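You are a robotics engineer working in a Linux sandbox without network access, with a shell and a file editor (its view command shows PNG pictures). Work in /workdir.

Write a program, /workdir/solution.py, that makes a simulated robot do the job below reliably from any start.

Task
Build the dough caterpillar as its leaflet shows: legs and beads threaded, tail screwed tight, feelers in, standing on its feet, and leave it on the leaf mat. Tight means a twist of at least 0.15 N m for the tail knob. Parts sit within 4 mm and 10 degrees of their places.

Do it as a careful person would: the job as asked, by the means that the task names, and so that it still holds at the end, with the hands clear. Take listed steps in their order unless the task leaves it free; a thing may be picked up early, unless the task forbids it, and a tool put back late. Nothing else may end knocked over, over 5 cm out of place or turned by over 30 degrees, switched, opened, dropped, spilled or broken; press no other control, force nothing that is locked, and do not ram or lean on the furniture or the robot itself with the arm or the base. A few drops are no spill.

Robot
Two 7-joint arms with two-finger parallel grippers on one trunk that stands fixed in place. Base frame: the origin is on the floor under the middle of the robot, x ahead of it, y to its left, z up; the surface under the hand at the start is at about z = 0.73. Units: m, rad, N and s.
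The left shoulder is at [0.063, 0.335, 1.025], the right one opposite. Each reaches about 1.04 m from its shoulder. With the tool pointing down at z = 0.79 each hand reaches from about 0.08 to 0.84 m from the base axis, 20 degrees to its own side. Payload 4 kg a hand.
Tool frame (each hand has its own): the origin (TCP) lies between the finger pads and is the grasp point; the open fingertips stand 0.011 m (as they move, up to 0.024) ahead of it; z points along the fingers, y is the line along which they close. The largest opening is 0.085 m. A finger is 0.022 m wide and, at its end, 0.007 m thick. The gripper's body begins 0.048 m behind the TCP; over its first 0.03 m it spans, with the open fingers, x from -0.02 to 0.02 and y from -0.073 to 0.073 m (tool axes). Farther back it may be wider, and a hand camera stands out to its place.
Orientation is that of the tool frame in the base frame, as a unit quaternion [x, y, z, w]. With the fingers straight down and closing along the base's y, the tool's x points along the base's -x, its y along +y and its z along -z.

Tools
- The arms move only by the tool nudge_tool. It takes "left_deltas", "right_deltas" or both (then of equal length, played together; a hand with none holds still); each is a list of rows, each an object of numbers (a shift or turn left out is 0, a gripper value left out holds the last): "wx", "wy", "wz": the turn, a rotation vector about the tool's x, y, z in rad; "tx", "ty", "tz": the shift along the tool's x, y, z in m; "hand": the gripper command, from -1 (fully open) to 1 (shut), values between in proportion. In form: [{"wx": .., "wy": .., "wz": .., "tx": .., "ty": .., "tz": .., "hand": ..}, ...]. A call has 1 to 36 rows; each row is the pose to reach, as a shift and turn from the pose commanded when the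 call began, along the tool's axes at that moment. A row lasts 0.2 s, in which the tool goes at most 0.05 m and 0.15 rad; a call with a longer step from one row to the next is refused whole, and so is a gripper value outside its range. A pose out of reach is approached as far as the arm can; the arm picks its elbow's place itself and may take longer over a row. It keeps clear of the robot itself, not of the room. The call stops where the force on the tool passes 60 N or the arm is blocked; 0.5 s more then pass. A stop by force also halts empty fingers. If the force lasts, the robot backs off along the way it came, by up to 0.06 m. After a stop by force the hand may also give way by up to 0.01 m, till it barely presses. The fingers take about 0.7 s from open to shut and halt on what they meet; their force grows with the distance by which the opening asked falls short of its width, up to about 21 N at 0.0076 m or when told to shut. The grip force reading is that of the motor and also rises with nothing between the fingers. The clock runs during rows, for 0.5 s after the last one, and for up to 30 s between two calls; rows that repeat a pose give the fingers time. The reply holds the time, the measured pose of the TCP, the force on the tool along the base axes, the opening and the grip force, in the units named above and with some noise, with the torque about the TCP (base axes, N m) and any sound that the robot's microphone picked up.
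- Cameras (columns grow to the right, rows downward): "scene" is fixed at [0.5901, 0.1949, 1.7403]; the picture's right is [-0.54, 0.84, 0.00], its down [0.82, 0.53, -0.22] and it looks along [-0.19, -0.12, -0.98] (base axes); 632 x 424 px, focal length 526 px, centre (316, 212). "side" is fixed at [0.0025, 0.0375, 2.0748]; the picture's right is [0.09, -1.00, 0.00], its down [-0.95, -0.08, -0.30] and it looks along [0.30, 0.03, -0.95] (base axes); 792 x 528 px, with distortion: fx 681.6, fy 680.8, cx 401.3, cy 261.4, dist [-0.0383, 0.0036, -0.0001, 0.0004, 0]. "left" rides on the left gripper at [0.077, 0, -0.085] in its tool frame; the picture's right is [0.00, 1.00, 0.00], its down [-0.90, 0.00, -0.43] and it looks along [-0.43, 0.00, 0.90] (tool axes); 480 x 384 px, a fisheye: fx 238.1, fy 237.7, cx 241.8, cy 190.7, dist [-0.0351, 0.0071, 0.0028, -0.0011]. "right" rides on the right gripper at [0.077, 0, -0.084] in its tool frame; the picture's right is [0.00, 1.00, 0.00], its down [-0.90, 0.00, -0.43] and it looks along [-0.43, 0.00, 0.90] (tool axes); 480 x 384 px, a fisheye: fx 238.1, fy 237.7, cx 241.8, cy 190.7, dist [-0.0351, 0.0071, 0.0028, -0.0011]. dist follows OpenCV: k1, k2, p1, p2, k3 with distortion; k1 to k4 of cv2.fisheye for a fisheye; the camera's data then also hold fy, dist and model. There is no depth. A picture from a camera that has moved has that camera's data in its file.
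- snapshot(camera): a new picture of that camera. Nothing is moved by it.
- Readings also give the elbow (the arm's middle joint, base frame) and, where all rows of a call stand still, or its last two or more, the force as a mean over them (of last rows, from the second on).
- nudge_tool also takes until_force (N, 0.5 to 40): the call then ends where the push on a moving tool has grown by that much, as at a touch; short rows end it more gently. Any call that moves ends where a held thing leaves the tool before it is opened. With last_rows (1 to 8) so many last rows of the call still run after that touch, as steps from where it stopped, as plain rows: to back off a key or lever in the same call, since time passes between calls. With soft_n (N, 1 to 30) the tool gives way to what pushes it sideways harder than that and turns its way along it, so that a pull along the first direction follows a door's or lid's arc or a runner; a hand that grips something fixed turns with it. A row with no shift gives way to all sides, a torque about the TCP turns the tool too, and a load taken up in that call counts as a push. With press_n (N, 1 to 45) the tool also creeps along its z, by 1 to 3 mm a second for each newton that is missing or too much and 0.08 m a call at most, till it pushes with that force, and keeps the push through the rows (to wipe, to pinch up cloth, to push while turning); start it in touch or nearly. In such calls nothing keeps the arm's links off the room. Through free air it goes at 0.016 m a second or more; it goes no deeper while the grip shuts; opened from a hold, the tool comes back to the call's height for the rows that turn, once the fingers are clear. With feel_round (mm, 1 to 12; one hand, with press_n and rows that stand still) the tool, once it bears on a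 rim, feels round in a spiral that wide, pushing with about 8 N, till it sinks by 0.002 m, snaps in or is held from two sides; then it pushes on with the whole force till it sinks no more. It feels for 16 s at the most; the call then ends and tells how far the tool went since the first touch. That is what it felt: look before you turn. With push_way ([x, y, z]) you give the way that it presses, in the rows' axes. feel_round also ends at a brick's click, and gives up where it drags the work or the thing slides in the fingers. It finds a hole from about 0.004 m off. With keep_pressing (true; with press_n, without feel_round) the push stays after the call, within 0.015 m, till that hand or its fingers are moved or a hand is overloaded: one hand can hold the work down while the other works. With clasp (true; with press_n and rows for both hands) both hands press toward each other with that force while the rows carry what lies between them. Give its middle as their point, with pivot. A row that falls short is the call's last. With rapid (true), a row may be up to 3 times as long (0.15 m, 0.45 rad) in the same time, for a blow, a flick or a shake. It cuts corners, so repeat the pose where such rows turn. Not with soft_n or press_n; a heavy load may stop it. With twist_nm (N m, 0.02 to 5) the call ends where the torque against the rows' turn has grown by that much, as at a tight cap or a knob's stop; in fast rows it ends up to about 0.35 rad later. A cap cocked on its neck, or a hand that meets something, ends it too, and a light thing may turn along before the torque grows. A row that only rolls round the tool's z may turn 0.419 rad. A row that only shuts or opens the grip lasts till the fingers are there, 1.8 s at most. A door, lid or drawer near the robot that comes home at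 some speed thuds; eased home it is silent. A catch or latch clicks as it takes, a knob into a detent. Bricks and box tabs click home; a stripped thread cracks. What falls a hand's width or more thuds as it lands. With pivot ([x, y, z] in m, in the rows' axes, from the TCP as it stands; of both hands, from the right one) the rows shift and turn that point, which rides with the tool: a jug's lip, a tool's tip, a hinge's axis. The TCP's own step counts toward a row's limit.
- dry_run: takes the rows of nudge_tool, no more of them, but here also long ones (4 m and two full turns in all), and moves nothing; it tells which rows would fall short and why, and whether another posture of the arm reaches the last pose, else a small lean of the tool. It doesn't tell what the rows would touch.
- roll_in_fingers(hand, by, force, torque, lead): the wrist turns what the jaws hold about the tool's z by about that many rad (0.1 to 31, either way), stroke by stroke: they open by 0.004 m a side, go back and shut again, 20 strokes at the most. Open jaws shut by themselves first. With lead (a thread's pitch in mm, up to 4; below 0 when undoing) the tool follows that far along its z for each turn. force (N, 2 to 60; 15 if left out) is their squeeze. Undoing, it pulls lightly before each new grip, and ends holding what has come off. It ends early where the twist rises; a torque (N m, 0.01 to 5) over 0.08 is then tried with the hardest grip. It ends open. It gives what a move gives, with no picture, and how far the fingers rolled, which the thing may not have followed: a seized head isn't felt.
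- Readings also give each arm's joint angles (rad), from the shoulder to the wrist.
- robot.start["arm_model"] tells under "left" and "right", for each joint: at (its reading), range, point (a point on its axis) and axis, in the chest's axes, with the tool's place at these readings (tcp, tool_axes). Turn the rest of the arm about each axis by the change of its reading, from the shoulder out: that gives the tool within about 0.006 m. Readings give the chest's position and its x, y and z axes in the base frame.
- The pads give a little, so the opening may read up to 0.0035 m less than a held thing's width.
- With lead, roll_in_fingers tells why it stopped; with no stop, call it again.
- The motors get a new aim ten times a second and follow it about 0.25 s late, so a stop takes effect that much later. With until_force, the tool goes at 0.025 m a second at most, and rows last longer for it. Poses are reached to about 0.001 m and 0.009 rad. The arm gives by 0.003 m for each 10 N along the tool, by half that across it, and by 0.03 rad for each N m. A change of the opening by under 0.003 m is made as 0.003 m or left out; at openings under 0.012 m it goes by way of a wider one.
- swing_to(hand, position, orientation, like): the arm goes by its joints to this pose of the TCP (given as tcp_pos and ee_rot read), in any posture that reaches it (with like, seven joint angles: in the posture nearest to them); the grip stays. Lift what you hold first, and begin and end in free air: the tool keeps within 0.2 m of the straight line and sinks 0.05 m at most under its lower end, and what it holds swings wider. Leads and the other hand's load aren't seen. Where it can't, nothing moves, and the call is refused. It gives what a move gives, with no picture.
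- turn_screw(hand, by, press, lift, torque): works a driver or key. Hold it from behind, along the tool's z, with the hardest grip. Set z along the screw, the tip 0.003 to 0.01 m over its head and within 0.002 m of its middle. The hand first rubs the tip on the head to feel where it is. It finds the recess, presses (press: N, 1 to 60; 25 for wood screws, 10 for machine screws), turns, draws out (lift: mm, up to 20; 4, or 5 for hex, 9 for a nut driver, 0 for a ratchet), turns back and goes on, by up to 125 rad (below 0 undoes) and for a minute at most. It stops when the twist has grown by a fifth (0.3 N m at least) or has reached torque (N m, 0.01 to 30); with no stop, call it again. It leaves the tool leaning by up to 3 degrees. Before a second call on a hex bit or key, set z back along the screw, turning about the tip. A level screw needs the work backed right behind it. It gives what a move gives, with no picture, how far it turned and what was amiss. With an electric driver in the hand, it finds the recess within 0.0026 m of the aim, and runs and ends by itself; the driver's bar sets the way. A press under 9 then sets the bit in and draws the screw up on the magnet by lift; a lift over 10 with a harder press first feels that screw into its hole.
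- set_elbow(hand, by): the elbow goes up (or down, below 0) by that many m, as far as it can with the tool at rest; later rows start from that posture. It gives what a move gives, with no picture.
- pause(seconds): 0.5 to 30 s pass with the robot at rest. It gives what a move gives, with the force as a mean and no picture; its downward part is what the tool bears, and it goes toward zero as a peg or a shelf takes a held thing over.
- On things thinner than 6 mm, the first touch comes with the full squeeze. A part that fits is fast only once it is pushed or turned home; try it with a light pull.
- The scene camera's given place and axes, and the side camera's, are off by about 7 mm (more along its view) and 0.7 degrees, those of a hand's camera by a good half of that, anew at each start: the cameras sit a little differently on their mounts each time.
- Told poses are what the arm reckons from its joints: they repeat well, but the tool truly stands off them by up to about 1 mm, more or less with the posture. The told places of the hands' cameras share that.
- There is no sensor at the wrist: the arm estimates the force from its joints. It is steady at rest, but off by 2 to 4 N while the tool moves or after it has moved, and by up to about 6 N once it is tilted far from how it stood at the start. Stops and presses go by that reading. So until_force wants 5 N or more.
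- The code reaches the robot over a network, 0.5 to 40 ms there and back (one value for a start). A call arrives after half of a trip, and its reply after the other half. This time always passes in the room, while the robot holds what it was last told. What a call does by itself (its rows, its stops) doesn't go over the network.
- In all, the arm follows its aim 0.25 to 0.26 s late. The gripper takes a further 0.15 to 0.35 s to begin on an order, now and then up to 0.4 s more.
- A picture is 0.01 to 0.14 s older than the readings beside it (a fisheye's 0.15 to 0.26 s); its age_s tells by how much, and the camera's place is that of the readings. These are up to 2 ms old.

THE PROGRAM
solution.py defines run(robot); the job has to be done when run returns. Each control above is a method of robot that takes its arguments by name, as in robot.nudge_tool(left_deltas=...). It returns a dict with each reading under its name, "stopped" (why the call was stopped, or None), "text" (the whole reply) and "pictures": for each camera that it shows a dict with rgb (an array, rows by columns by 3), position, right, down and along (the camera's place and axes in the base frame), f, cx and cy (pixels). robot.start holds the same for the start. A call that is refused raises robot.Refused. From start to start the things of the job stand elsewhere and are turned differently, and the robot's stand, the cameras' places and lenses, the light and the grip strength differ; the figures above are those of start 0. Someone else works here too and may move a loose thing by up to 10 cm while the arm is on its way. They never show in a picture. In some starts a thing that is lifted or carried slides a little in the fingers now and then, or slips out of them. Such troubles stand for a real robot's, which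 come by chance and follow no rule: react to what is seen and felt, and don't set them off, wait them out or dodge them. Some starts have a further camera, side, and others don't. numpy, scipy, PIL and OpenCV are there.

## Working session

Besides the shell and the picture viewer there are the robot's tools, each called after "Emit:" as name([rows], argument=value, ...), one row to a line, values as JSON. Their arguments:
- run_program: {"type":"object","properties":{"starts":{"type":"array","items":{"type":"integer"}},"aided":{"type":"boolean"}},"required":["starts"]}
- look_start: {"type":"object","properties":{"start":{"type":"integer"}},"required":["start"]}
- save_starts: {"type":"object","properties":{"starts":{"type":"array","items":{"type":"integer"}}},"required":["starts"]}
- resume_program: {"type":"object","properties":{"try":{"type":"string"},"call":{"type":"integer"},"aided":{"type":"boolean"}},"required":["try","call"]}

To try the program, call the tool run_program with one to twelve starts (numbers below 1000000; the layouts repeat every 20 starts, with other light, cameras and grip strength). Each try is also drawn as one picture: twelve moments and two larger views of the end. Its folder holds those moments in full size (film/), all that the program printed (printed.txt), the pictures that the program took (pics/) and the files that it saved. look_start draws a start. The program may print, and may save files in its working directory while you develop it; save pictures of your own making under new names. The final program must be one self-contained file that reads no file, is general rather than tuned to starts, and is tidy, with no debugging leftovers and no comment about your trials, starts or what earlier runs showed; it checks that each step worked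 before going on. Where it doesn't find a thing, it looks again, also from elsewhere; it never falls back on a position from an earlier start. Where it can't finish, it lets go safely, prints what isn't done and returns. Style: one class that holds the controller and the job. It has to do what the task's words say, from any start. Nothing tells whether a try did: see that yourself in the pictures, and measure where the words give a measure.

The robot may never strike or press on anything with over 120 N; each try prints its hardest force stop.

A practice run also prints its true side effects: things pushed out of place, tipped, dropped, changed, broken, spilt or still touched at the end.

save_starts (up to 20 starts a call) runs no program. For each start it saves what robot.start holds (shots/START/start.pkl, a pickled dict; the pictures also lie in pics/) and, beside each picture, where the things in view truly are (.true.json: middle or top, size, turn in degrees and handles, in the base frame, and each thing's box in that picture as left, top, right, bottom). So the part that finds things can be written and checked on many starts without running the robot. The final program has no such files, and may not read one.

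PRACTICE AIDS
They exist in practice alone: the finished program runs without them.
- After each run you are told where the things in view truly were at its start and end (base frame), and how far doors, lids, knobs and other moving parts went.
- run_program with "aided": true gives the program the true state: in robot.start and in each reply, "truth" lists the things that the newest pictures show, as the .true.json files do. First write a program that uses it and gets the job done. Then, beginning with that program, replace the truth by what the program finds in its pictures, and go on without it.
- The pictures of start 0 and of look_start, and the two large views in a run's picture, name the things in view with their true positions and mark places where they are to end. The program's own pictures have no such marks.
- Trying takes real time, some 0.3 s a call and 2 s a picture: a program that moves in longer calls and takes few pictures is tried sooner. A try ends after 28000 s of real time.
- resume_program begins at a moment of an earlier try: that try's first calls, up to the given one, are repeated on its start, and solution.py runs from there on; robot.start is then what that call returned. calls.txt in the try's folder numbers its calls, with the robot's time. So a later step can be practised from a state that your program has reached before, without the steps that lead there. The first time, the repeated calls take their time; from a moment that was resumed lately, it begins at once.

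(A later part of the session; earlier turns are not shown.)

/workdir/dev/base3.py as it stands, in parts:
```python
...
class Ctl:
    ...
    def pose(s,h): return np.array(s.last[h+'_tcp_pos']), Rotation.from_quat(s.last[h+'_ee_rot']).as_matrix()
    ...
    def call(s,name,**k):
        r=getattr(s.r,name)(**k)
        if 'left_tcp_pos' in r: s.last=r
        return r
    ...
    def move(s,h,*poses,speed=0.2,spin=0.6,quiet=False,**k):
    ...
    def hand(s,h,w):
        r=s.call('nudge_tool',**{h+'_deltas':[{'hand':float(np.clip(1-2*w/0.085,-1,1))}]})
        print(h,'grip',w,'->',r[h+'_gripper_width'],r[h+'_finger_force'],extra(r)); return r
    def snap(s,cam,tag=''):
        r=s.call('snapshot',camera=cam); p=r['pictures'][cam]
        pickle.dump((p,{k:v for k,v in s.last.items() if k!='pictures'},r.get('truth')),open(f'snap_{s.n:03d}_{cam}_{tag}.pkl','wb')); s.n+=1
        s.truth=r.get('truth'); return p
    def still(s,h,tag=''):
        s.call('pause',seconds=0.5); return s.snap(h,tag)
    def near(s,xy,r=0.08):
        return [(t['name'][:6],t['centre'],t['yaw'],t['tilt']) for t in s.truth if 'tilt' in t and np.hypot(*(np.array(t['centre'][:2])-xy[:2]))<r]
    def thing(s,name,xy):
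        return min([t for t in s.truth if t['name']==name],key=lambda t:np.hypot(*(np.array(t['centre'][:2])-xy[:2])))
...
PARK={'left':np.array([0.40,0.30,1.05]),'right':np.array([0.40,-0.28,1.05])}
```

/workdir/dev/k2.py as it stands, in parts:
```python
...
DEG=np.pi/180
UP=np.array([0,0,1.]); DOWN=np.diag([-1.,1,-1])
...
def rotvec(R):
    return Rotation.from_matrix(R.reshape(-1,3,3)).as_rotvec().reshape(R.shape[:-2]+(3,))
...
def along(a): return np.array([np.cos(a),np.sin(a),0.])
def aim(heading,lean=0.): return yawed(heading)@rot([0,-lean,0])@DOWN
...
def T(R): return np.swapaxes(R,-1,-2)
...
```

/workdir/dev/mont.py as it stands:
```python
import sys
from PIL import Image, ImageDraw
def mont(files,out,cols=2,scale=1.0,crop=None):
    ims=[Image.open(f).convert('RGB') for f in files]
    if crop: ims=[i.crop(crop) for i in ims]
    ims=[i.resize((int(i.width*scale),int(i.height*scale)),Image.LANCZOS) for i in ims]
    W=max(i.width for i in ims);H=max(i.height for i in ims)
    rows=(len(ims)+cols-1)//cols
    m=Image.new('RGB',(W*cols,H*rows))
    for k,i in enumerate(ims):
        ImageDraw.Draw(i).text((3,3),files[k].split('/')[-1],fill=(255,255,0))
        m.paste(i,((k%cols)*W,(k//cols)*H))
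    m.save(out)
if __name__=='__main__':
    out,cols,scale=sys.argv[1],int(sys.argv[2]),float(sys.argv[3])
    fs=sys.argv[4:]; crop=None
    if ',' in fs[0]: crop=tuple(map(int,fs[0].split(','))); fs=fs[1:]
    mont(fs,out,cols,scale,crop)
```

```bash
cd /workdir; cut -c1-230 runs/009_start0/printed.txt | head -120
```

```text
left elbow [0.1889, 0.3099, 1.425] [0.201, 0.307, 0.517, 1.538, -0.154, 1.337, -2.81] ['left hand out of reach, approached as far as the arm can: row 1']
right elbow [0.1721, -0.2249, 1.416] [0.787, 0.375, -0.016, 1.496, 0.009, 1.272, 2.337] ['right hand out of reach, approached as far as the arm can: row 1']
right to [ 0.4  -0.28  1.05] err [-0.1 -0.1 -0.1] [ 0.34 -0.34 -0.11] strain [0.0] dq [-0.09 -0.01 -0.1   0.    0.01 -0.01 -0.01] F [1.3, 0.6, -0.4] []
right elbow [0.097, -0.3119, 1.4441] [0.599, 0.089, 0.506, 1.765, -0.047, 1.295, -0.08] ['right hand out of reach, approached as far as the arm can: row 1']
left to [0.4  0.3  1.05] err [-0.1 -0.2  0.3] [-0.23 -0.11  0.23] strain [0.21] dq [ 0. -0.  0.  0. -0. -0. -0.] F [1.4, 1.4, 0.0] []
left elbow [0.0989, 0.3309, 1.444] [0.112, 0.091, 0.031, 1.752, -0.005, 1.299, -0.084] ['left hand out of reach, approached as far as the arm can: row 1']
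left grip 0.04 -> 0.0403 0.1 []
left to [0.444 0.015 1.03 ] err [-0.3  0.6  0.2] [ 0.01  0.23 -0.07] strain [0.0] dq [-0.  0. -0. -0. -0.  0.  0.] F [-0.9, -0.6, -1.3] []
left to [ 0.524 -0.005  1.03 ] err [0.4 0.7 0.4] [ 0.12  0.11 -0.07] strain [0.0] dq [-0. -0.  0. -0.  0.  0.  0.] F [-1.2, 0.6, -0.7] []
left to [ 0.524 -0.005  1.03 ] err [-0.9 -1.4 -0.6] [-0.01 -0.23 -0.07] strain [0.0] dq [ 0.   -0.    0.    0.01  0.   -0.01 -0.  ] F [-0.4, 0.4, 0.0] []
left to [ 0.524 -0.005  0.972] err [-0.3  0.3 -0.2] [0. 0. 0.] strain [0.0] dq [ 0.  0.  0.  0. -0.  0.  0.] F [0.1, 0.4, -0.4] []
left grip 0 -> 0.0083 21.2 []
[('caterp', [0.524, -0.005, 0.865], -6.0, 0)]
left to [0.5   0.    0.976] err [ 0.4 -0.3  0.3] [-0.23  0.11  0.23] strain [0.0, 0.0] dq [-0. -0. -0. -0. -0. -0. -0.] F [0.5, 0.8, -1.4] []
left to [0.5    0.     0.9725] err [-0.6  0.5  0.1] [ 0.   -0.23 -0.34] strain [0.0] dq [ 0.   -0.   -0.    0.01  0.   -0.    0.  ] F [-1.0, -0.3, 1.5] []
left to [0.5    0.     0.9725] err [ 0.4 -0.2  0. ] [-0.23  0.11  0.23] strain [0.0] dq [-0.  0. -0. -0. -0.  0. -0.] F [-0.6, -0.2, -0.5] []
left grip 0.04 -> 0.0407 0.0 []
left to [0.5  0.   1.03] err [ 0.2 -0.3 -0.1] [0. 0. 0.] strain [0.0] dq [ 0.  0.  0. -0. -0.  0.  0.] F [-0.9, -0.2, 0.6] []
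[('caterp', [0.499, 0.0, 0.864], 0.0, 0)]
left to [0.4  0.3  1.05] err [ 0.6 -0.3  1.9] [0.34 0.23 0.11] strain [0.0] dq [ 0.    0.   -0.   -0.01  0.01  0.01 -0.01] F [0.6, -0.4, -0.1] []
right to [0.3354 0.1062 0.8953] err [0.7 0.5 0.5] [ 0.19 -0.09 -0.29] strain [0.0] dq [ 0.05 -0.    0.09  0.   -0.05 -0.03  0.03] F [1.8, -0.4, -2.2] []
right grip 0.048 -> 0.0479 0.0 []
right to [0.3354 0.1062 0.7953] err [ 0.2 -0.4  0. ] [ 0.05 -0.3   0.04] strain [0.0] dq [-0.    0.   -0.01  0.    0.02  0.   -0.01] F [1.0, -0.4, 0.3] []
right to [0.3354 0.1062 0.7953] err [-0.   0.2 -0.1] [-0.19  0.2   0.17] strain [0.0] dq [-0.   -0.   -0.   -0.   -0.    0.    0.01] F [1.5, 0.3, -0.8] []
   is [0.357, 0.102, 0.735] -11.0 0
right to [0.3354 0.1062 0.7553] err [-0.3  0.2  0.1] [-0.04 -0.18  0.  ] strain [0.0] dq [ 0.    0.   -0.    0.    0.01  0.   -0.01] F [1.6, 0.2, -1.3] []
right grip 0 -> 0.0281 21.1 []
right to [0.3354 0.1062 0.8053] err [0.5 0.1 0.1] [-0.08 -0.17  0.11] strain [0.0] dq [ 0.01  0.    0.02 -0.   -0.01 -0.01  0.01] F [1.8, 0.8, -1.3] []
   held [('leg pi', [0.358, 0.102, 0.784], -11.0, 0)]
right to [0.437  0.     1.0303] err [ 1.6 -0.1  0.1] [-0.03  0.12 -0.25] strain [0.0, 0.0, 0.0] dq [ 0.01  0.    0.02 -0.   -0.01 -0.    0.01] F [0.3, -0.2, -0.9] []
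right to [0.487  0.     1.0283] err [ 0.9  0.4 -0.7] [-0.03  0.12 -0.25] strain [0.0] dq [ 0.02  0.    0.03 -0.   -0.02 -0.    0.01] F [0.4, 0.0, -0.7] []
right to [0.487  0.     1.0283] err [-0.3 -0.7  0.8] [0.03 0.12 0.25] strain [0.0] dq [-0.   -0.   -0.    0.   -0.   -0.    0.01] F [0.9, -0.7, 0.0] []
   over [('caterp', [0.499, 0.0, 0.864], 0.0, 0), ('leg pi', [0.51, 0.0, 1.008], 0.0, 0)]
leg error [-0.001  0.     0.   ]
right to [0.486  0.     1.0283] err [-0.2  0.9  0.4] [ 0.25 -0.24 -0.03] strain [0.0] dq [ 0.01 -0.    0.    0.    0.01 -0.   -0.02] F [1.0, -0.7, 0.0] []
right to [0.486  0.     1.0283] err [-0.1 -0.8 -0.7] [ 0.04  0.12 -0.11] strain [0.0] dq [-0.  0. -0.  0. -0.  0. -0.] F [1.5, 0.2, 0.5] []
right to [0.486  0.     1.0173] err [0.8 0.3 0.4] [ 0.19 -0.24 -0.18] strain [0.0] dq [ 0.    0.    0.    0.    0.01 -0.   -0.01] F [2.0, -0.6, 0.5] []
right to [0.486  0.     0.9853] err [-0.6 -0.7 -0.7] [-0.19  0.01  0.18] strain [0.0] dq [-0.   -0.   -0.01  0.    0.01 -0.   -0.01] F [2.0, -0.8, -0.2] []
   on [('caterp', [0.499, 0.0, 0.864], 0.0, 0), ('leg pi', [0.508, 0.0, 0.964], 0.0, 0)]
right to [0.486  0.     0.8013] err [ 0.1 -0.4 -0.8] [-0.14  0.01 -0.29] strain [0.54] dq [-0.02 -0.01 -0.03 -0.   -0.04  0.03  0.04] F [1.6, -0.2, -0.2] []
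   low [('caterp', [0.5, 0.0, 0.864], 0.0, 0), ('leg pi', [0.51, 0.0, 0.78], 0.0, 0)]
right grip 0.043 -> 0.0432 0.1 []
right to [ 0.4113 -0.0005  0.8608] err [-0.2 -0.1 -0.2] [0. 0. 0.] strain [0.6, 0.45] dq [-0.04 -0.01 -0.06 -0.    0.06  0.04 -0.05] F [2.1, 0.3, 0.0] []
   after [('caterp', [0.5, 0.0, 0.864], 0.0, 0), ('leg pi', [0.509, 0.0, 0.779], 0.0, 0)]
right to [ 0.3488 -0.0264  0.8972] err [-0.2  0.6 -0.1] [0.18 0.19 0.07] strain [0.0] dq [-0.01 -0.   -0.02 -0.    0.01  0.   -0.01] F [1.2, 1.0, 0.1] []
right grip 0.064 -> 0.0641 0.0 []
right to [ 0.3488 -0.0264  0.7972] err [ 0.4 -0.2 -0.2] [-0.22  0.    0.06] strain [0.0] dq [ 0.    0.    0.01 -0.   -0.   -0.    0.01] F [1.5, 0.7, 0.6] []
right to [ 0.3488 -0.0264  0.7972] err [-1.   0.5  0. ] [-0.09  0.13  0.11] strain [0.0] dq [ 0. -0. -0.  0. -0.  0.  0.] F [2.5, 0.2, -0.1] []
   is [0.356, -0.029, 0.748] 95.0 0
right to [ 0.3488 -0.0264  0.7572] err [ 0.3 -0.2  0.6] [-0.07  0.02  0.01] strain [0.0] dq [-0.01 -0.   -0.01  0.    0.01  0.   -0.  ] F [0.6, -1.2, -0.1] []
right to [ 0.3488 -0.0264  0.7572] err [-0.5  0.6 -0.4] [-0.05  0.12  0.  ] strain [0.0] dq [ 0. -0. -0. -0. -0. -0.  0.] F [0.6, -1.2, -0.3] []
right grip 0.038 -> 0.0396 3.9 []
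right to [ 0.3488 -0.0264  0.8072] err [ 0.8 -0.4  0.4] [0.14 0.2  0.18] strain [0.0] dq [-0.01 -0.   -0.01  0.    0.01 -0.   -0.  ] F [1.7, 1.2, -2.3] []
   held [('dough ', [0.358, -0.03, 0.798], 95.0, 0)]
right to [0.4432 0.01   1.0322] err [ 0.1 -0.1  0.4] [-0.02  0.33 -0.27] strain [0.0, 0.0, 0.0] dq [-0.02  0.   -0.03 -0.01  0.    0.01 -0.  ] F [0.9, -0.1, -0.7] []
right to [0.4924 0.0013 1.0302] err [0.5 0.6 0.2] [ 0.19 -0.16  0.06] strain [0.0] dq [-0.01 -0.   -0.01  0.    0.01 -0.   -0.01] F [0.0, 1.1, -1.5] []
right to [0.4924 0.0013 1.0302] err [-1.   0.2  0.3] [-0.14  0.23  0.05] strain [0.0] dq [-0.   -0.   -0.   -0.   -0.01  0.01  0.01] F [1.3, -0.1, -2.2] []
   over [('caterp', [0.5, 0.0, 0.864], 0.0, 0), ('leg pi', [0.509, 0.0, 0.779], 0.0, 0), ('dough ', [0.501, 0.0, 1.021], 105.0, 0)]
right to [0.4924 0.0013 1.0192] err [ 0.3  0.7 -0.6] [-0.15  0.09 -0.31] strain [0.0] dq [-0.    0.   -0.   -0.01 -0.    0.01  0.  ] F [1.3, -1.9, -0.5] []
right to [0.4924 0.0013 0.9742] err [-0.9  0.1  0.7] [-0.04  0.08 -0.28] strain [0.0] dq [ 0.02  0.    0.02 -0.   -0.02  0.    0.01] F [1.9, 0.0, -1.0] []
   on [('caterp', [0.5, 0.0, 0.865], 0.0, 0), ('leg pi', [0.51, 0.0, 0.779], 0.0, 0), ('dough ', [0.501, 0.0, 0.966], 105.0, 0)]
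right to [0.4924 0.0013 0.8132] err [-0.1 -0.1  0.1] [0.03 0.22 0.24] strain [0.01] dq [ 0.01  0.    0.02  0.   -0.03 -0.01  0.03] F [1.0, 0.0, 0.3] []
   low [('caterp', [0.501, 0.0, 0.865], 0.0, 0), ('leg pi', [0.511, 0.0, 0.779], 0.0, 0), ('dough ', [0.502, 0.0, 0.805], 105.0, 0)]
right grip 0.059 -> 0.059 0.1 []
right to [0.4184 0.0143 0.8737] err [-0.8 -0.7 -0.4] [ 0.17 -0.12  0.19] strain [0.02, 0.0] dq [-0.01 -0.   -0.01  0.01  0.02 -0.   -0.02] F [1.8, 0.0, -2.3] []
   after [('caterp', [0.501, 0.0, 0.864], 0.0, 0), ('leg pi', [0.51, 0.0, 0.779], 0.0, 0), ('dough ', [0.501, 0.0, 0.802], 105.0, 0)]
right to [ 0.4985 -0.2125  0.8972] err [0.6 0.5 0.6] [ 0.19 -0.21 -0.06] strain [0.0] dq [-0.01 -0.01 -0.01  0.    0.01  0.   -0.01] F [0.3, 2.7, -2.3] []
right grip 0.064 -> 0.0641 0.1 []
right to [ 0.4985 -0.2125  0.7972] err [-0.1 -1.3  0.4] [-0.53 -0.06 -0.11] strain [0.0] dq [ 0.01  0.01  0.01 -0.   -0.01  0.    0.  ] F [1.5, 2.5, 0.8] []
right to [ 0.4985 -0.2125  0.7972] err [ 0.1  0.6 -0.4] [0.06 0.24 0.06] strain [0.0] dq [-0.   -0.   -0.01 -0.   -0.    0.    0.  ] F [0.6, 2.2, -0.5] []
   is [0.413, -0.241, 0.748] 92.0 0
right to [ 0.4985 -0.2125  0.7572] err [-0.1 -0.2  0.5] [ 0.28 -0.16  0.49] strain [0.12] dq [ 0.01  0.    0.01  0.01  0.01 -0.02 -0.01] F [2.2, 2.1, -0.9] []
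right to [ 0.4985 -0.2125  0.7572] err [ 0.3  0.  -0.3] [-0.26 -0.06 -0.15] strain [0.15] dq [ 0.    0.   -0.   -0.   -0.    0.01 -0.  ] F [2.3, 3.0, -1.5] []
right grip 0.038 -> 0.0382 0.0 []
right to [ 0.4985 -0.2125  0.8072] err [ 0.2 -0.1 -0.1] [-0.08 -0.09  0.06] strain [0.1] dq [-0.    0.   -0.    0.    0.01  0.   -0.01] F [2.1, 2.2, -3.0] []
   held []
right to [0.4442 0.01   1.0322] err [ 1.  -0.8  1.4] [ 0.16  0.31 -0.09] strain [0.0, 0.0, 0.0] dq [-0.01 -0.   -0.   -0.   -0.01  0.    0.01] F [0.7, 0.7, -1.3] []
right to [0.4934 0.0013 1.0302] err [ 0.2 -0.4  0.4] [ 0.04  0.22 -0.12] strain [0.0] dq [-0.01 -0.   -0.01 -0.    0.    0.01 -0.  ] F [1.7, -0.3, -1.7] []
right to [0.4934 0.0013 1.0302] err [-0.7  1.   0.3] [ 0.14  0.06 -0.09] strain [0.0] dq [ 0.    0.   -0.   -0.   -0.01  0.    0.  ] F [2.0, -0.9, -1.8] []
   over [('caterp', [0.501, 0.0, 0.864], 0.0, 0), ('leg pi', [0.51, 0.0, 0.779], 0.0, 0), ('dough ', [0.501, 0.0, 0.802], 105.0, 0)]
right to [0.4934 0.0013 1.0192] err [0.3 0.1 1. ] [-0.14 -0.49  0.2 ] strain [0.0] dq [ 0.01 -0.    0.    0.    0.01 -0.   -0.01] F [2.0, -0.6, -0.4] []
right to [0.4934 0.0013 0.9742] err [-0.2 -0.2 -0.6] [ 0.25 -0.17  0.21] strain [0.0] dq [ 0.02 -0.    0.02  0.01 -0.01 -0.01  0.01] F [0.8, -0.4, -0.2] []
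   on [('caterp', [0.501, 0.0, 0.864], 0.0, 0), ('leg pi', [0.51, 0.0, 0.779], 0.0, 0), ('dough ', [0.501, 0.0, 0.802], 105.0, 0)]
right to [0.4934 0.0013 0.8492] err [-0.8 -0.6 -0.4] [ 0.01  0.33 -0.02] strain [0.0] dq [-0.   -0.   -0.    0.   -0.01 -0.    0.01] F [2.2, -0.7, -0.9] []
   low [('caterp', [0.501, 0.0, 0.864], 0.0, 0), ('leg pi', [0.51, 0.0, 0.779], 0.0, 0), ('dough ', [0.501, 0.0, 0.802], 105.0, 0)]
right grip 0.059 -> 0.059 0.1 []
right to [0.4187 0.0138 0.9091] err [-0.3  0.7  0.1] [0. 0. 0.] strain [0.0, 0.0] dq [ 0. -0.  0. -0. -0. -0. -0.] F [1.0, -0.1, -0.6] []
   after [('caterp', [0.501, 0.0, 0.864], 0.0, 0), ('leg pi', [0.51, 0.0, 0.779], 0.0, 0), ('dough ', [0.501, 0.0, 0.802], 105.0, 0)]
right to [ 0.3196 -0.2245  0.8945] err [-0.2 -0.  -0.5] [-0.11  0.   -0.04] strain [0.0] dq [-0.01 -0.   -0.01  0.    0.01 -0.   -0.01] F [1.9, 0.2, -0.1] []
right grip 0.048 -> 0.0479 0.1 []
right to [ 0.3196 -0.2245  0.7945] err [ 0.8 -0.2 -0.1] [-0.22  0.12 -0.04] strain [0.46] dq [ 0.02  0.01  0.02 -0.01  0.    0.01 -0.  ] F [1.3, 0.9, -1.2] []
right to [ 0.3196 -0.2245  0.7945] err [-1.4  0.2  0.1] [ 0.21 -0.35 -0.04] strain [0.47] dq [-0.   -0.01 -0.01  0.01 -0.01 -0.01  0.01] F [1.6, 0.1, -0.6] []
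   is [0.337, -0.226, 0.735] -5.0 0
right to [ 0.3196 -0.2245  0.7545] err [-0.6 -0.2  0.1] [0.02 0.46 0.07] strain [0.55] dq [-0.    0.    0.   -0.01  0.02  0.01 -0.02] F [1.4, 0.6, 0.8] []
right to [ 0.3196 -0.2245  0.7545] err [0.7 0.2 0.2] [-0.01 -0.34 -0.04] strain [0.55] dq [-0.   -0.   -0.01  0.   -0.   -0.01  0.  ] F [1.0, 0.4, 0.4] []
right grip 0 -> 0.0284 20.6 []
right to [ 0.3196 -0.2245  0.8045] err [-0.1  0.1  0. ] [ 0.    0.   -0.04] strain [0.55] dq [-0.01 -0.   -0.01  0.    0.01 -0.   -0.01] F [0.7, 0.0, -2.2] []
   held [('leg pi', [0.337, -0.226, 0.785], -5.0, 0)]
right to [ 0.4629 -0.0396  1.0295] err [-0.4 -0.   0.4] [-0.    0.23  0.11] strain [0.36, 0.0, 0.0] dq [-0.  0.  0. -0. -0.  0.  0.] F [0.9, 1.2, -1.2] []
right to [ 0.4935 -0.      1.0275] err [-0.1  0.3 -0.3] [-0.    0.23  0.11] strain [0.0] dq [-0.01 -0.   -0.01 -0.    0.    0.   -0.  ] F [0.2, -0.2, 0.1] []
right to [ 0.4935 -0.      1.0275] err [ 0.6 -0.5 -0.3] [0.11 0.11 0.11] strain [0.0] dq [-0.  0. -0. -0. -0.  0.  0.] F [0.4, 0.2, 0.2] []
   over [('caterp', [0.501, 0.0, 0.864], 0.0, 0), ('leg pi', [0.51, 0.0, 0.779], 0.0, 0), ('dough ', [0.501, 0.0, 0.802], 105.0, 0), ('leg pi', [0.511, 0.0, 1.008], 0.0, 0)]
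leg error [0.001 0.    0.   ]
right to [ 0.4945 -0.      1.0275] err [0.4 0.1 1. ] [ 0.34 -0.23  0.11] strain [0.0] dq [ 0.   -0.01 -0.    0.01  0.   -0.01  0.  ] F [1.0, 0.5, -0.6] []
right to [ 0.4945 -0.      1.0275] err [-0.2  0.6 -0.9] [-0.34 -0.11 -0.34] strain [0.0] dq [ 0.    0.    0.   -0.    0.    0.   -0.01] F [0.6, 0.8, -0.2] []
right to [ 0.4945 -0.      1.0165] err [-1.2 -0.3  0. ] [0.11 0.11 0.11] strain [0.0] dq [ 0.01  0.01  0.03  0.01 -0.02  0.01  0.02] F [-0.2, 0.7, -1.3] []
right to [ 0.4945 -0.      0.9845] err [ 0.4  0.3 -0.3] [-0.11 -0.23 -0.23] strain [0.0] dq [-0.   -0.   -0.01  0.    0.01 -0.01 -0.01] F [1.4, -0.4, -0.2] []
   on [('caterp', [0.501, 0.0, 0.865], 0.0, 0), ('leg pi', [0.511, 0.0, 0.779], 0.0, 0), ('dough ', [0.501, 0.0, 0.802], 105.0, 0), ('leg pi', [0.512, 0.001, 0.965], 0.0, 0)]
right to [ 0.4945 -0.      0.952 ] err [ 0.9 -0.1 -0.2] [-0.11 -0.23 -0.23] strain [0.0] dq [-0.   -0.   -0.01  0.    0.01 -0.01 -0.01] F [1.2, 1.0, 0.2] []
   low [('caterp', [0.501, 0.0, 0.865], 0.0, 0), ('leg pi', [0.511, 0.0, 0.779], 0.0, 0), ('dough ', [0.501, 0.0, 0.802], 105.0, 0), ('leg pi', [0.511, 0.0, 0.932], 0.0, 0)]
right grip 0.043 -> 0.0436 0.0 []
right to [ 0.3746 -0.0503  1.04  ] err [ 0.3 -0.2  0.3] [0. 0. 0.] strain [0.0, 0.0] dq [-0.  0. -0.  0.  0.  0.  0.] F [2.5, 0.2, -0.7] []
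   after [('caterp', [0.501, 0.0, 0.864], 0.0, 0), ('leg pi', [0.511, 0.0, 0.779], 0.0, 0), ('dough ', [0.501, 0.0, 0.802], 105.0, 0), ('leg pi', [0.511, 0.0, 0.917], 0.0, 8)]
right to [ 0.379 -0.119  0.9  ] err [-0.1 -0.5  0. ] [-0.15  0.31  0.41] strain [0.0] dq [-0.01  0.   -0.01 -0.    0.01  0.01 -0.  ] F [1.4, 1.2, -1.0] []
right grip 0.064 -> 0.0644 0.0 []
right to [ 0.379 -0.119  0.8  ] err [ 0.2 -0.7 -0.3] [-0.21 -0.1   0.05] strain [0.0] dq [ 0.01  0.    0.01  0.   -0.    0.    0.  ] F [1.0, 1.0, 0.4] []
right to [ 0.379 -0.119  0.8  ] err [-0.2  0.5 -0.1] [-0.06 -0.15  0.05] strain [0.0] dq [ 0.01 -0.    0.    0.    0.   -0.   -0.  ] F [1.6, 0.8, 0.0] []
   is [0.379, -0.119, 0.748] 86.0 0
right to [ 0.379 -0.119  0.76 ] err [0.3 0.4 0.1] [ 0.16  0.2  -0.05] strain [0.0] dq [ 0.01  0.    0.01 -0.   -0.02  0.01  0.02] F [0.9, 0.7, 0.3] []
right to [ 0.379 -0.119  0.76 ] err [0.4 0.2 0.3] [ 0.31  0.15 -0.1 ] strain [0.0] dq [-0.01 -0.   -0.   -0.   -0.    0.    0.  ] F [0.9, 0.8, 0.4] []
```

View /workdir/runs/009_start0/film.png

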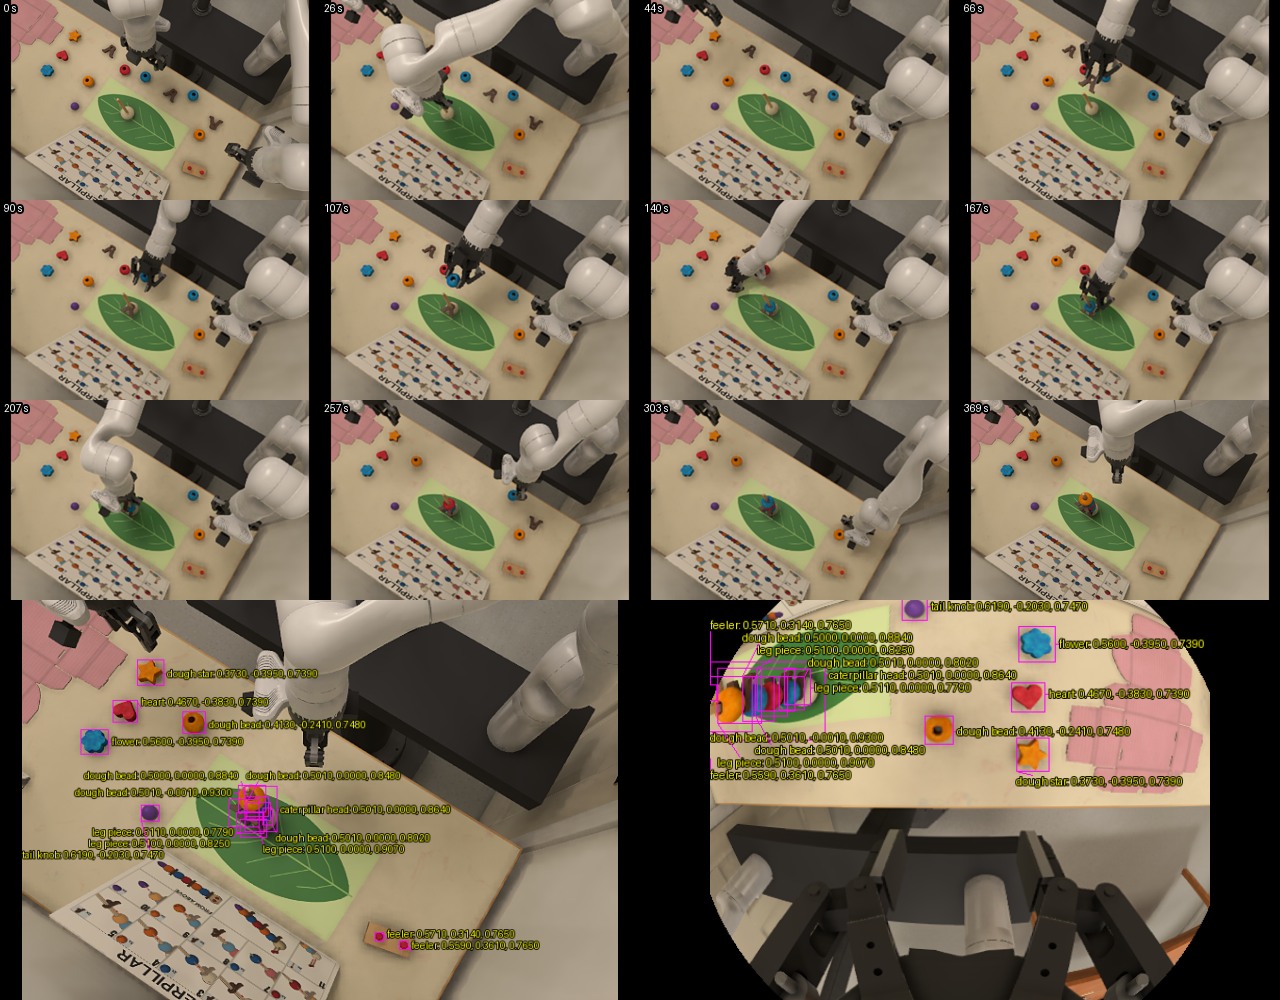

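```bash
cd /workdir; tail -3 runs/009_start0/calls.txt; cat > dev/ex9.py <<'E'
def run(robot):
    c=Ctl(robot); A=lambda h,l=0:aim(h*DEG,l*DEG); u=lambda a:along(a*DEG)
    c.move('left',(PARK['left'],A(-180)))
    h='right'
    c.move(h,([0.42,-0.2,1.0],A(-150)))
    base=c.pose(h)[0]; R=c.pose(h)[1]; cum=np.zeros(3)
    def step(d,n=1,tag=''):
        nonlocal cum
        d=np.array(d)*0.001; t=R.T@d
        c.call('nudge_tool',right_deltas=[dict(tx=float(t[0]*i/n),ty=float(t[1]*i/n),tz=float(t[2]*i/n)) for i in range(1,n+1)]); cum=cum+d
        print(tag,d*1000,n,'err',np.round((c.pose(h)[0]-base-cum)*1000,1),np.round(rotvec(c.pose(h)[1]@R.T)/DEG,2))
    def wait():
        c.call('pause',seconds=1.0); print('  pause err',np.round((c.pose(h)[0]-base-cum)*1000,1))
    wait(); step([0,0,0]); step([0,0,0]); step([0,0,0],3)
    for i in range(4): step([0.5,0,0])
    for i in range(4): step([-0.5,0,0])
    for i in range(3): step([0,0.2,0])
    wait()
    for i in range(4): step([0,0,-3])
    for i in range(3): step([0,0,-8],4)
    for i in range(2): step([0,0,8],4)
    wait()
    for i in range(3): step([20,0,0],2); wait()
    P=np.array([0.413,-0.241,0.76]); hd=np.array([0.501,0,0]); R=A(-130)
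    c.move(h,(P+0.1*UP,R)); c.hand(h,0.064); c.move(h,(P,R),speed=0.1); c.hand(h,0.038)
    d=np.array([-0.3,-0.95,0])
    c.move(h,(P+0.05*UP,R),(hd+0.11*d+0.81*UP,R),(hd+0.1*d+0.94*UP,R),(hd+0.05*d+1.036*UP,R),(hd+1.033*UP,R),speed=0.12)
    c.move(h,(hd+0.98*UP,R),speed=0.02,until_force=7); c.hand(h,0.06); c.move(h,(hd+1.04*UP,R),(hd+[-0.03,-0.1,1.04],R)); c.still(h,'after'); print(c.near(hd))
    # knob
    K=np.array([0.619,-0.203,0.747]); R=A(-120)
    c.move(h,(K+0.14*UP,R)); c.hand(h,0.055); c.still(h,'knobhigh'); c.move(h,(K+0.05*UP,R)); c.still(h,'knob'); print(c.near(K))
E
cat dev/k2.py dev/st0.py dev/base3.py dev/ex9.py > solution.py
```

```text
327 368.2 s nudge_tool
328 369.2 s pause
329 369.3 s snapshot
```

Emit:
resume_program(try="009_start0", call=329, aided=true)

```text
start 0: the program ran to its end; ended at 430 s after 51 calls; force stops 0; side effects: none; picture: runs/010_start0/film.png
truly, at the start (base frame, m): leaf mat top [0.535, 0.04, 0.732], turned -90.0 degrees; caterpillar head middle [0.524, -0.005, 0.864], turned -6.0 degrees; leg piece middle [0.357, 0.102, 0.735], turned -11.0 degrees; dough bead middle [0.356, -0.029, 0.748], turned 95.0 degrees; dough bead middle [0.44, 0.284, 0.748], turned 97.0 degrees; leg piece middle [0.337, -0.226, 0.735], turned -5.0 degrees; dough bead middle [0.379, -0.119, 0.748], turned 86.0 degrees; dough bead middle [0.315, 0.179, 0.748], turned 64.0 degrees; leg piece middle [0.366, 0.314, 0.735], turned -172.0 degrees; dough bead middle [0.504, -0.218, 0.748], turned 91.0 degrees; feeler middle [0.559, 0.361, 0.765], turned 104.0 degrees; feeler middle [0.571, 0.314, 0.765], turned 104.0 degrees; tail knob middle [0.619, -0.203, 0.747], turned -69.0 degrees; feeler block middle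 [0.565, 0.338, 0.741], turned -76.0 degrees; door lever middle [0.088, 0.522, 1.021], turned to -0.0 degrees (shut 0.0, open 40.0); dough caterpillar leaflet middle [0.756, 0.077, 0.863], turned -89.0 degrees
truly, at the end (base frame, m): leaf mat top [0.535, 0.04, 0.732], turned -90.0 degrees; caterpillar head middle [0.501, 0.0, 0.864], turned 0.0 degrees; leg piece middle [0.511, 0.0, 0.779], turned 0.0 degrees; dough bead middle [0.501, 0.0, 0.802], turned 105.0 degrees; dough bead middle [0.501, -0.001, 0.93], turned 100.0 degrees; leg piece middle [0.51, 0.0, 0.825], turned 0.0 degrees; dough bead middle [0.501, 0.0, 0.848], turned 91.0 degrees; dough bead middle [0.5, 0.0, 0.884], turned 67.0 degrees; leg piece middle [0.51, 0.0, 0.907], turned 0.0 degrees; dough bead middle [0.5, -0.001, 0.966], turned 95.0 degrees; feeler middle [0.559, 0.361, 0.765], turned 104.0 degrees; feeler middle [0.571, 0.314, 0.765], turned 104.0 degrees; tail knob middle [0.619, -0.203, 0.747], turned -69.0 degrees; flower middle [0.56, -0.395, 0.739], turned -55.0 degrees; heart middle [0.467, -0.383, 0.739], turned -80.0 degrees; dough caterpillar leaflet middle [0.756, 0.077, 0.863], turned -89.0 degrees
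truly, parts that move: door lever turns from 0 (shut) to 40 (open) degrees: -0 at the start, -0 to -0 on the way, -0 at the end; gift box left inner wall turns from 90 (shut) to 0 (open) degrees: 0 at the start, 0 to 0 on the way, 0 at the end
  pause err [-0.5 -0.9 -0.1]
 [ 0.  0. -3.] 1 err [-0.4 -0.8 -0.4] [ 0.11  0.03 -0.11]
 [ 0.  0. -3.] 1 err [-0.2 -0.3  0.2] [ 0.14 -0.08 -0.11]
 [ 0.  0. -3.] 1 err [-0.5 -0.6 -0. ] [ 0.14 -0.08 -0.11]
 [ 0.  0. -3.] 1 err [-0.2 -0.7 -0.8] [ 0.11  0.03 -0.11]
 [ 0.  0. -8.] 4 err [-0.9 -0.4 -0.4] [ 0.11  0.03 -0.11]
 [ 0.  0. -8.] 4 err [-0.2 -0.1 -0.6] [ 0.11  0.03 -0.11]
 [ 0.  0. -8.] 4 err [-0.2  0.1 -1. ] [ 0.11  0.03 -0.11]
 [0. 0. 8.] 4 err [-0.7  0.1  0.1] [ 0.14 -0.08 -0.11]
 [0. 0. 8.] 4 err [-0.6 -0.2 -0.2] [ 0.14 -0.08 -0.11]
  pause err [-0.5 -0.2 -0.4]
 [20.  0.  0.] 2 err [-0.3 -0.1 -0. ] [ 0.11  0.03 -0.11]
  pause err [-0.4  0.  -0.2]
 [20.  0.  0.] 2 err [-0.1 -0.6 -0.4] [ 0.11  0.03 -0.11]
  pause err [-0.3 -0.7 -0.2]
 [20.  0.  0.] 2 err [-0.5 -0.4 -0.5] [ 0.11  0.03 -0.11]
  pause err [-0.5 -0.4 -0.2]
right to [ 0.413 -0.241  0.86 ] err [-0.5  0.4  0.2] [ 0.35 -0.21 -0.2 ] strain [0.0] dq [-0.   -0.    0.    0.   -0.01 -0.    0.01] F [0.7, -0.6, -0.7] []
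right grip 0.064 -> 0.0648 0.1 []
right to [ 0.413 -0.241  0.76 ] err [ 0.   0.2 -0.8] [-0.15  0.31  0.05] strain [0.0] dq [ 0.    0.01  0.   -0.01  0.    0.01 -0.  ] F [2.0, -0.6, -0.2] []
right grip 0.038 -> 0.0392 2.6 []
right to [0.501 0.    1.033] err [-0.2 -0.   0.3] [ 0.1  -0.21 -0.2 ] strain [0.0, 0.0, 0.0, 0.0, 0.0] dq [ 0.01 -0.    0.    0.01  0.   -0.01 -0.  ] F [0.6, -0.1, -2.8] []
right to [0.501 0.    0.98 ] err [-0.3 -0.1 -0.6] [-0.1   0.21 -0.1 ] strain [0.0] dq [-0.01 -0.   -0.01 -0.    0.01  0.   -0.01] F [0.7, 0.6, -0.4] []
right grip 0.06 -> 0.0608 0.0 []
right to [ 0.471 -0.1    1.04 ] err [-0.8  0.   0.6] [ 0.2  -0.16  0.05] strain [0.0, 0.0] dq [ 0.   -0.01  0.    0.01 -0.   -0.01 -0.  ] F [0.7, 0.8, 0.0] []
[('caterp', [0.501, 0.0, 0.864], 0.0, 0), ('leg pi', [0.511, 0.0, 0.779], 0.0, 0), ('dough ', [0.501, 0.0, 0.802], 105.0, 0), ('dough ', [0.501, -0.001, 0.93], 100.0, 0), ('leg pi', [0.51, 0.0, 0.825], 0.0, 0), ('dough ', [0.501, 0.0, 0.848], 91.0, 0), ('dough ', [0.5, 0.0, 0.884], 67.0, 0), ('leg pi', [0.51, 0.0, 0.907], 0.0, 0), ('dough ', [0.5, -0.001, 0.966], 95.0, 0)]
right to [ 0.619 -0.203  0.887] err [-0.2 -0.7 -0.2] [-0.02  0.26  0.  ] strain [0.0] dq [ 0.    0.01  0.02 -0.   -0.01  0.01  0.01] F [-0.3, 0.9, -1.8] []
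right grip 0.055 -> 0.0554 0.1 []
right to [ 0.619 -0.203  0.797] err [-0.3 -0.4 -0.4] [-0.11  0.2  -0.16] strain [0.0] dq [-0.    0.    0.   -0.    0.    0.01 -0.  ] F [1.6, 0.5, -1.3] []
[('tail k', [0.619, -0.203, 0.747], -69.0, 0)]
```

```bash
cd /workdir; head -22 runs/010_start0/printed.txt | cut -c1-150; ls runs/010_start0/pics; tail -4 runs/010_start0/calls.txt; python3 dev/mont.py v/a.png 3 2 120,100,360,330 $(ls runs/010_start0/pics/*_right.png | tail -3)
```

```text
left to [0.4  0.3  1.05] err [ 0.9 -0.1  0.6] [-0.11 -0.34  0.11] strain [0.0] dq [ 0. -0.  0.  0. -0. -0.  0.] F [-2.3, 0.2, 0.2] []
right to [ 0.42 -0.2   1.  ] err [0.9 0.2 0.3] [-0.25  0.05  0.13] strain [0.0] dq [-0.02  0.   -0.02 -0.    0.01  0.   -0.01] F [1.4, 0.8, -1.0] []
  pause err [-0.4  0.1  0.1]
 [0. 0. 0.] 1 err [-0.4  0.1  0. ] [ 0.14 -0.08 -0.11]
 [0. 0. 0.] 1 err [-0.4  0.1  0. ] [ 0.14 -0.08 -0.11]
 [0. 0. 0.] 3 err [-0.4  0.1  0. ] [ 0.14 -0.08 -0.11]
 [0.5 0.  0. ] 1 err [-0.9  0.1  0. ] [ 0.14 -0.08 -0.11]
 [0.5 0.  0. ] 1 err [-0.9 -0.8  0.1] [ 0.14 -0.08 -0.11]
 [0.5 0.  0. ] 1 err [-0.7 -0.2  0.1] [ 0.14 -0.08 -0.11]
 [0.5 0.  0. ] 1 err [-1.2 -0.2  0. ] [ 0.14 -0.08 -0.11]
 [-0.5  0.   0. ] 1 err [-0.7 -0.1  0.1] [ 0.14 -0.08 -0.11]
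 [-0.5  0.   0. ] 1 err [-0.2 -0.2  0. ] [ 0.14 -0.08 -0.11]
 [-0.5  0.   0. ] 1 err [-0.4 -0.7  0. ] [ 0.14 -0.08 -0.11]
 [-0.5  0.   0. ] 1 err [-0.5 -0.2 -0.1] [ 0.14 -0.08 -0.11]
 [0.  0.2 0. ] 1 err [-0.5 -0.5 -0.1] [ 0.14 -0.08 -0.11]
 [0.  0.2 0. ] 1 err [-0.5 -0.7 -0.1] [ 0.14 -0.08 -0.11]
 [0.  0.2 0. ] 1 err [-0.5 -0.9 -0.1] [ 0.14 -0.08 -0.11]
  pause err [-0.5 -0.9 -0.1]
 [ 0.  0. -3.] 1 err [-0.4 -0.8 -0.4] [ 0.11  0.03 -0.11]
 [ 0.  0. -3.] 1 err [-0.2 -0.3  0.2] [ 0.14 -0.08 -0.11]
 [ 0.  0. -3.] 1 err [-0.5 -0.6 -0. ] [ 0.14 -0.08 -0.11]
 [ 0.  0. -3.] 1 err [-0.2 -0.7 -0.8] [ 0.11  0.03 -0.11]
369_left.json
369_left.png
416_right.json
416_right.png
420_right.json
420_right.png
423_right.json
423_right.png
377 427.5 s snapshot
378 428.6 s nudge_tool
379 429.6 s pause
380 429.6 s snapshot
```

View /workdir/v/a.png

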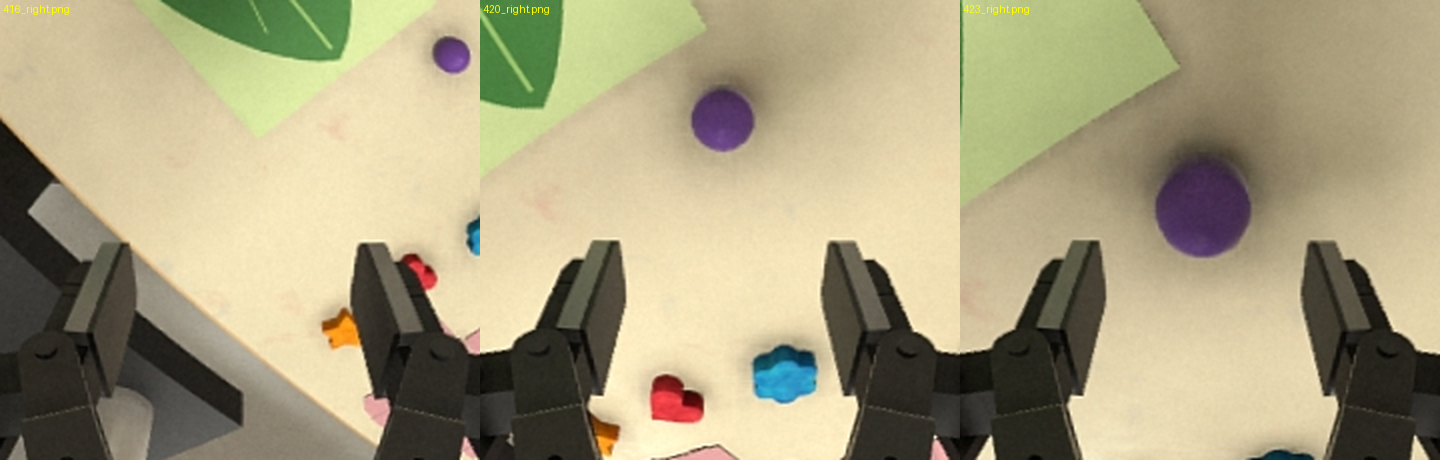

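```bash
cd /workdir; cat > dev/ex10.py <<'E'
def run(robot):
    c=Ctl(robot); A=lambda h,l=0:aim(h*DEG,l*DEG); u=lambda a:along(a*DEG)
    h='right'; hd=np.array([0.501,0,0])
    K=np.array([0.619,-0.203,0.76]); R=A(-120)
    c.move(h,(K,R),speed=0.05); c.still(h,'knobpre'); c.hand(h,0); c.move(h,(K+0.05*UP,R),speed=0.1); c.still(h,'knobheld'); print(c.near(K))
    c.move(h,([0.52,-0.13,0.81],R),speed=0.1)
    L=A(-70,50); G=hd+0.755*UP-0.008*L[:,2]
    c.hand('left',0.085)
    c.move('left',(G-0.10*u(-70)+0.08*UP,L)); c.still('left','side')
    c.move('left',(G-0.06*u(-70)+0.01*UP,L),speed=0.1); c.still('left','headnear')
    c.move('left',(G,L),speed=0.04,until_force=7); c.still('left','headpre'); c.hand('left',0); c.still('left','headheld'); print(c.near(hd,0.005))
    c.move(h,([0.51,-0.1,0.95],R),([0.503,-0.05,1.035],R),speed=0.1); c.still(h,'beside')
    t=c.thing('caterpillar head',hd); print(t)
    c.move(h,(hd+1.033*UP,R),speed=0.05); c.still(h,'over'); print(c.thing('tail knob',hd))
    c.move(h,(hd+1.015*UP,R),speed=0.01,until_force=5); c.still(h,'on'); print(c.thing('tail knob',hd),c.thing('caterpillar head',hd))
    for i in range(6):
        r=c.call('roll_in_fingers',hand=h,by=20,force=15,torque=0.2,lead=1.25); print(r['text']); c.still(h,'rolled'); print(c.thing('tail knob',hd),c.thing('caterpillar head',hd))
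        if i>=3: break
    c.snap('scene')
E
cat dev/k2.py dev/st0.py dev/base3.py dev/ex10.py > solution.py
```

```text
(no output)
```

Emit:
resume_program(try="010_start0", call=380, aided=true)

```text
start 0: the program ran to its end; ended at 500 s after 43 calls; force stops 0; side effects: grub head is still touched; grub legs1 is still touched; picture: runs/011_start0/film.png
truly, at the start (base frame, m): leaf mat top [0.535, 0.04, 0.732], turned -90.0 degrees; caterpillar head middle [0.524, -0.005, 0.864], turned -6.0 degrees; leg piece middle [0.357, 0.102, 0.735], turned -11.0 degrees; dough bead middle [0.356, -0.029, 0.748], turned 95.0 degrees; dough bead middle [0.44, 0.284, 0.748], turned 97.0 degrees; leg piece middle [0.337, -0.226, 0.735], turned -5.0 degrees; dough bead middle [0.379, -0.119, 0.748], turned 86.0 degrees; dough bead middle [0.315, 0.179, 0.748], turned 64.0 degrees; leg piece middle [0.366, 0.314, 0.735], turned -172.0 degrees; dough bead middle [0.504, -0.218, 0.748], turned 91.0 degrees; feeler middle [0.559, 0.361, 0.765], turned 104.0 degrees; feeler middle [0.571, 0.314, 0.765], turned 104.0 degrees; tail knob middle [0.619, -0.203, 0.747], turned -69.0 degrees; feeler block middle [0.565, 0.338, 0.741], turned -76.0 degrees; door lever middle [0.088, 0.522, 1.021], turned to -0.0 degrees (shut 0.0, open 40.0); dough caterpillar leaflet middle [0.756, 0.077, 0.863], turned -89.0 degrees
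truly, at the end (base frame, m): leaf mat top [0.535, 0.04, 0.732], turned -90.0 degrees; caterpillar head middle [0.476, -0.021, 0.865], turned 4.0 degrees; leg piece middle [0.504, -0.007, 0.785], turned 12.0 degrees; dough bead middle [0.49, -0.012, 0.808], turned 115.0 degrees; dough bead middle [0.458, -0.032, 0.931], turned 110.0 degrees; leg piece middle [0.493, -0.015, 0.832], turned 8.0 degrees; dough bead middle [0.477, -0.019, 0.852], turned 100.0 degrees; dough bead middle [0.469, -0.024, 0.887], turned 77.0 degrees; leg piece middle [0.474, -0.027, 0.911], turned 7.0 degrees; dough bead middle [0.449, -0.037, 0.965], turned 106.0 degrees; feeler middle [0.559, 0.361, 0.765], turned 104.0 degrees; feeler middle [0.571, 0.314, 0.765], turned 104.0 degrees; tail knob middle [0.642, 0.01, 0.746], turned 92.0 degrees; dough caterpillar leaflet middle [0.756, 0.077, 0.863], turned -89.0 degrees; feeler block middle [0.565, 0.338, 0.741], turned -76.0 degrees; heart middle [0.467, -0.383, 0.739], turned -80.0 degrees
truly, parts that move: door lever turns from 0 (shut) to 40 (open) degrees: -0 at the start, -0 to -0 on the way, -0 at the end
ead', 'centre': [0.476, -0.021, 0.865], 'size': [0.054, 0.054, 0.265], 'yaw': 4.0, 'tilt': 16, 'foot_top_z': [0.727, 1.002]}
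t: 496.3
left_tcp_pos: [0.499, 0.0058, 0.7617]
left_ee_rot: [0.517, 0.743, -0.241, 0.35]
left_contact_force: [-1.1, 3.0, 1.0]
left_mean force: [-1.15, 2.82, 1.0]
left_wrist_torque: [-0.5, -0.48, 0.07]
left_gripper_width: 0.054
left_finger_force: 16.1
left_joint angles: [0.112, 0.963, -0.227, 2.1, -2.196, 0.674, 0.052]
left_elbow: [0.4029, 0.2968, 1.266]
right_tcp_pos: [0.4999, 0.0005, 1.0106]
right_ee_rot: [0.985, 0.173, 0.0, 0.0]
right_contact_force: [2.0, 0.4, -0.5]
right_mean force: [1.96, 0.37, -0.47]
right_wrist_torque: [-0.05, 0.27, 0.04]
right_gripper_width: 0.0
right_finger_force: 14.2
right_joint angles: [0.942, 0.644, 0.599, 1.141, -0.347, 1.452, -0.054]
right_elbow: [0.2148, -0.1268, 1.359]
chest position: [-0.0002, -0.0, 1.0247]
chest axes: [[1.0, 0.0, 0.0001], [0.0, 1.0, 0.0], [-0.0001, 0.0, 1.0]]
fingers rolled: 0.0
strokes: 0
stopped: the jaws are shut, and hold nothing
{'name': 'tail knob', 'centre': [0.642, 0.01, 0.746], 'size': [0.032, 0.032, 0.034], 'yaw': 92.0, 'tilt': 90, 'foot_top_z': [0.724, 0.768]} {'name': 'caterpillar head', 'centre': [0.476, -0.021, 0.865], 'size': [0.054, 0.054, 0.265], 'yaw': 4.0, 'tilt': 16, 'foot_top_z': [0.727, 1.002]}
t: 499.4
left_tcp_pos: [0.4989, 0.0058, 0.7617]
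left_ee_rot: [0.517, 0.743, -0.241, 0.35]
left_contact_force: [-1.1, 2.7, 1.0]
left_mean force: [-1.13, 2.82, 0.93]
left_wrist_torque: [-0.48, -0.46, 0.07]
left_gripper_width: 0.054
left_finger_force: 15.9
left_joint angles: [0.112, 0.963, -0.227, 2.1, -2.197, 0.674, 0.052]
left_elbow: [0.4029, 0.2968, 1.266]
right_tcp_pos: [0.4999, 0.0005, 1.0106]
right_ee_rot: [0.985, 0.173, 0.0, 0.0]
right_contact_force: [1.9, 0.5, -0.5]
right_mean force: [1.94, 0.37, -0.45]
right_wrist_torque: [-0.06, 0.26, 0.06]
right_gripper_width: 0.0
right_finger_force: 13.7
right_joint angles: [0.942, 0.644, 0.599, 1.141, -0.347, 1.452, -0.054]
right_elbow: [0.2148, -0.1268, 1.359]
chest position: [-0.0002, -0.0, 1.0247]
chest axes: [[1.0, 0.0, 0.0001], [0.0, 1.0, 0.0], [-0.0001, 0.0, 1.0]]
fingers rolled: 0.0
strokes: 0
stopped: the jaws are shut, and hold nothing
{'name': 'tail knob', 'centre': [0.642, 0.01, 0.746], 'size': [0.032, 0.032, 0.034], 'yaw': 92.0, 'tilt': 90, 'foot_top_z': [0.724, 0.768]} {'name': 'caterpillar head', 'centre': [0.476, -0.021, 0.865], 'size': [0.054, 0.054, 0.265], 'yaw': 4.0, 'tilt': 16, 'foot_top_z': [0.727, 1.002]}
```

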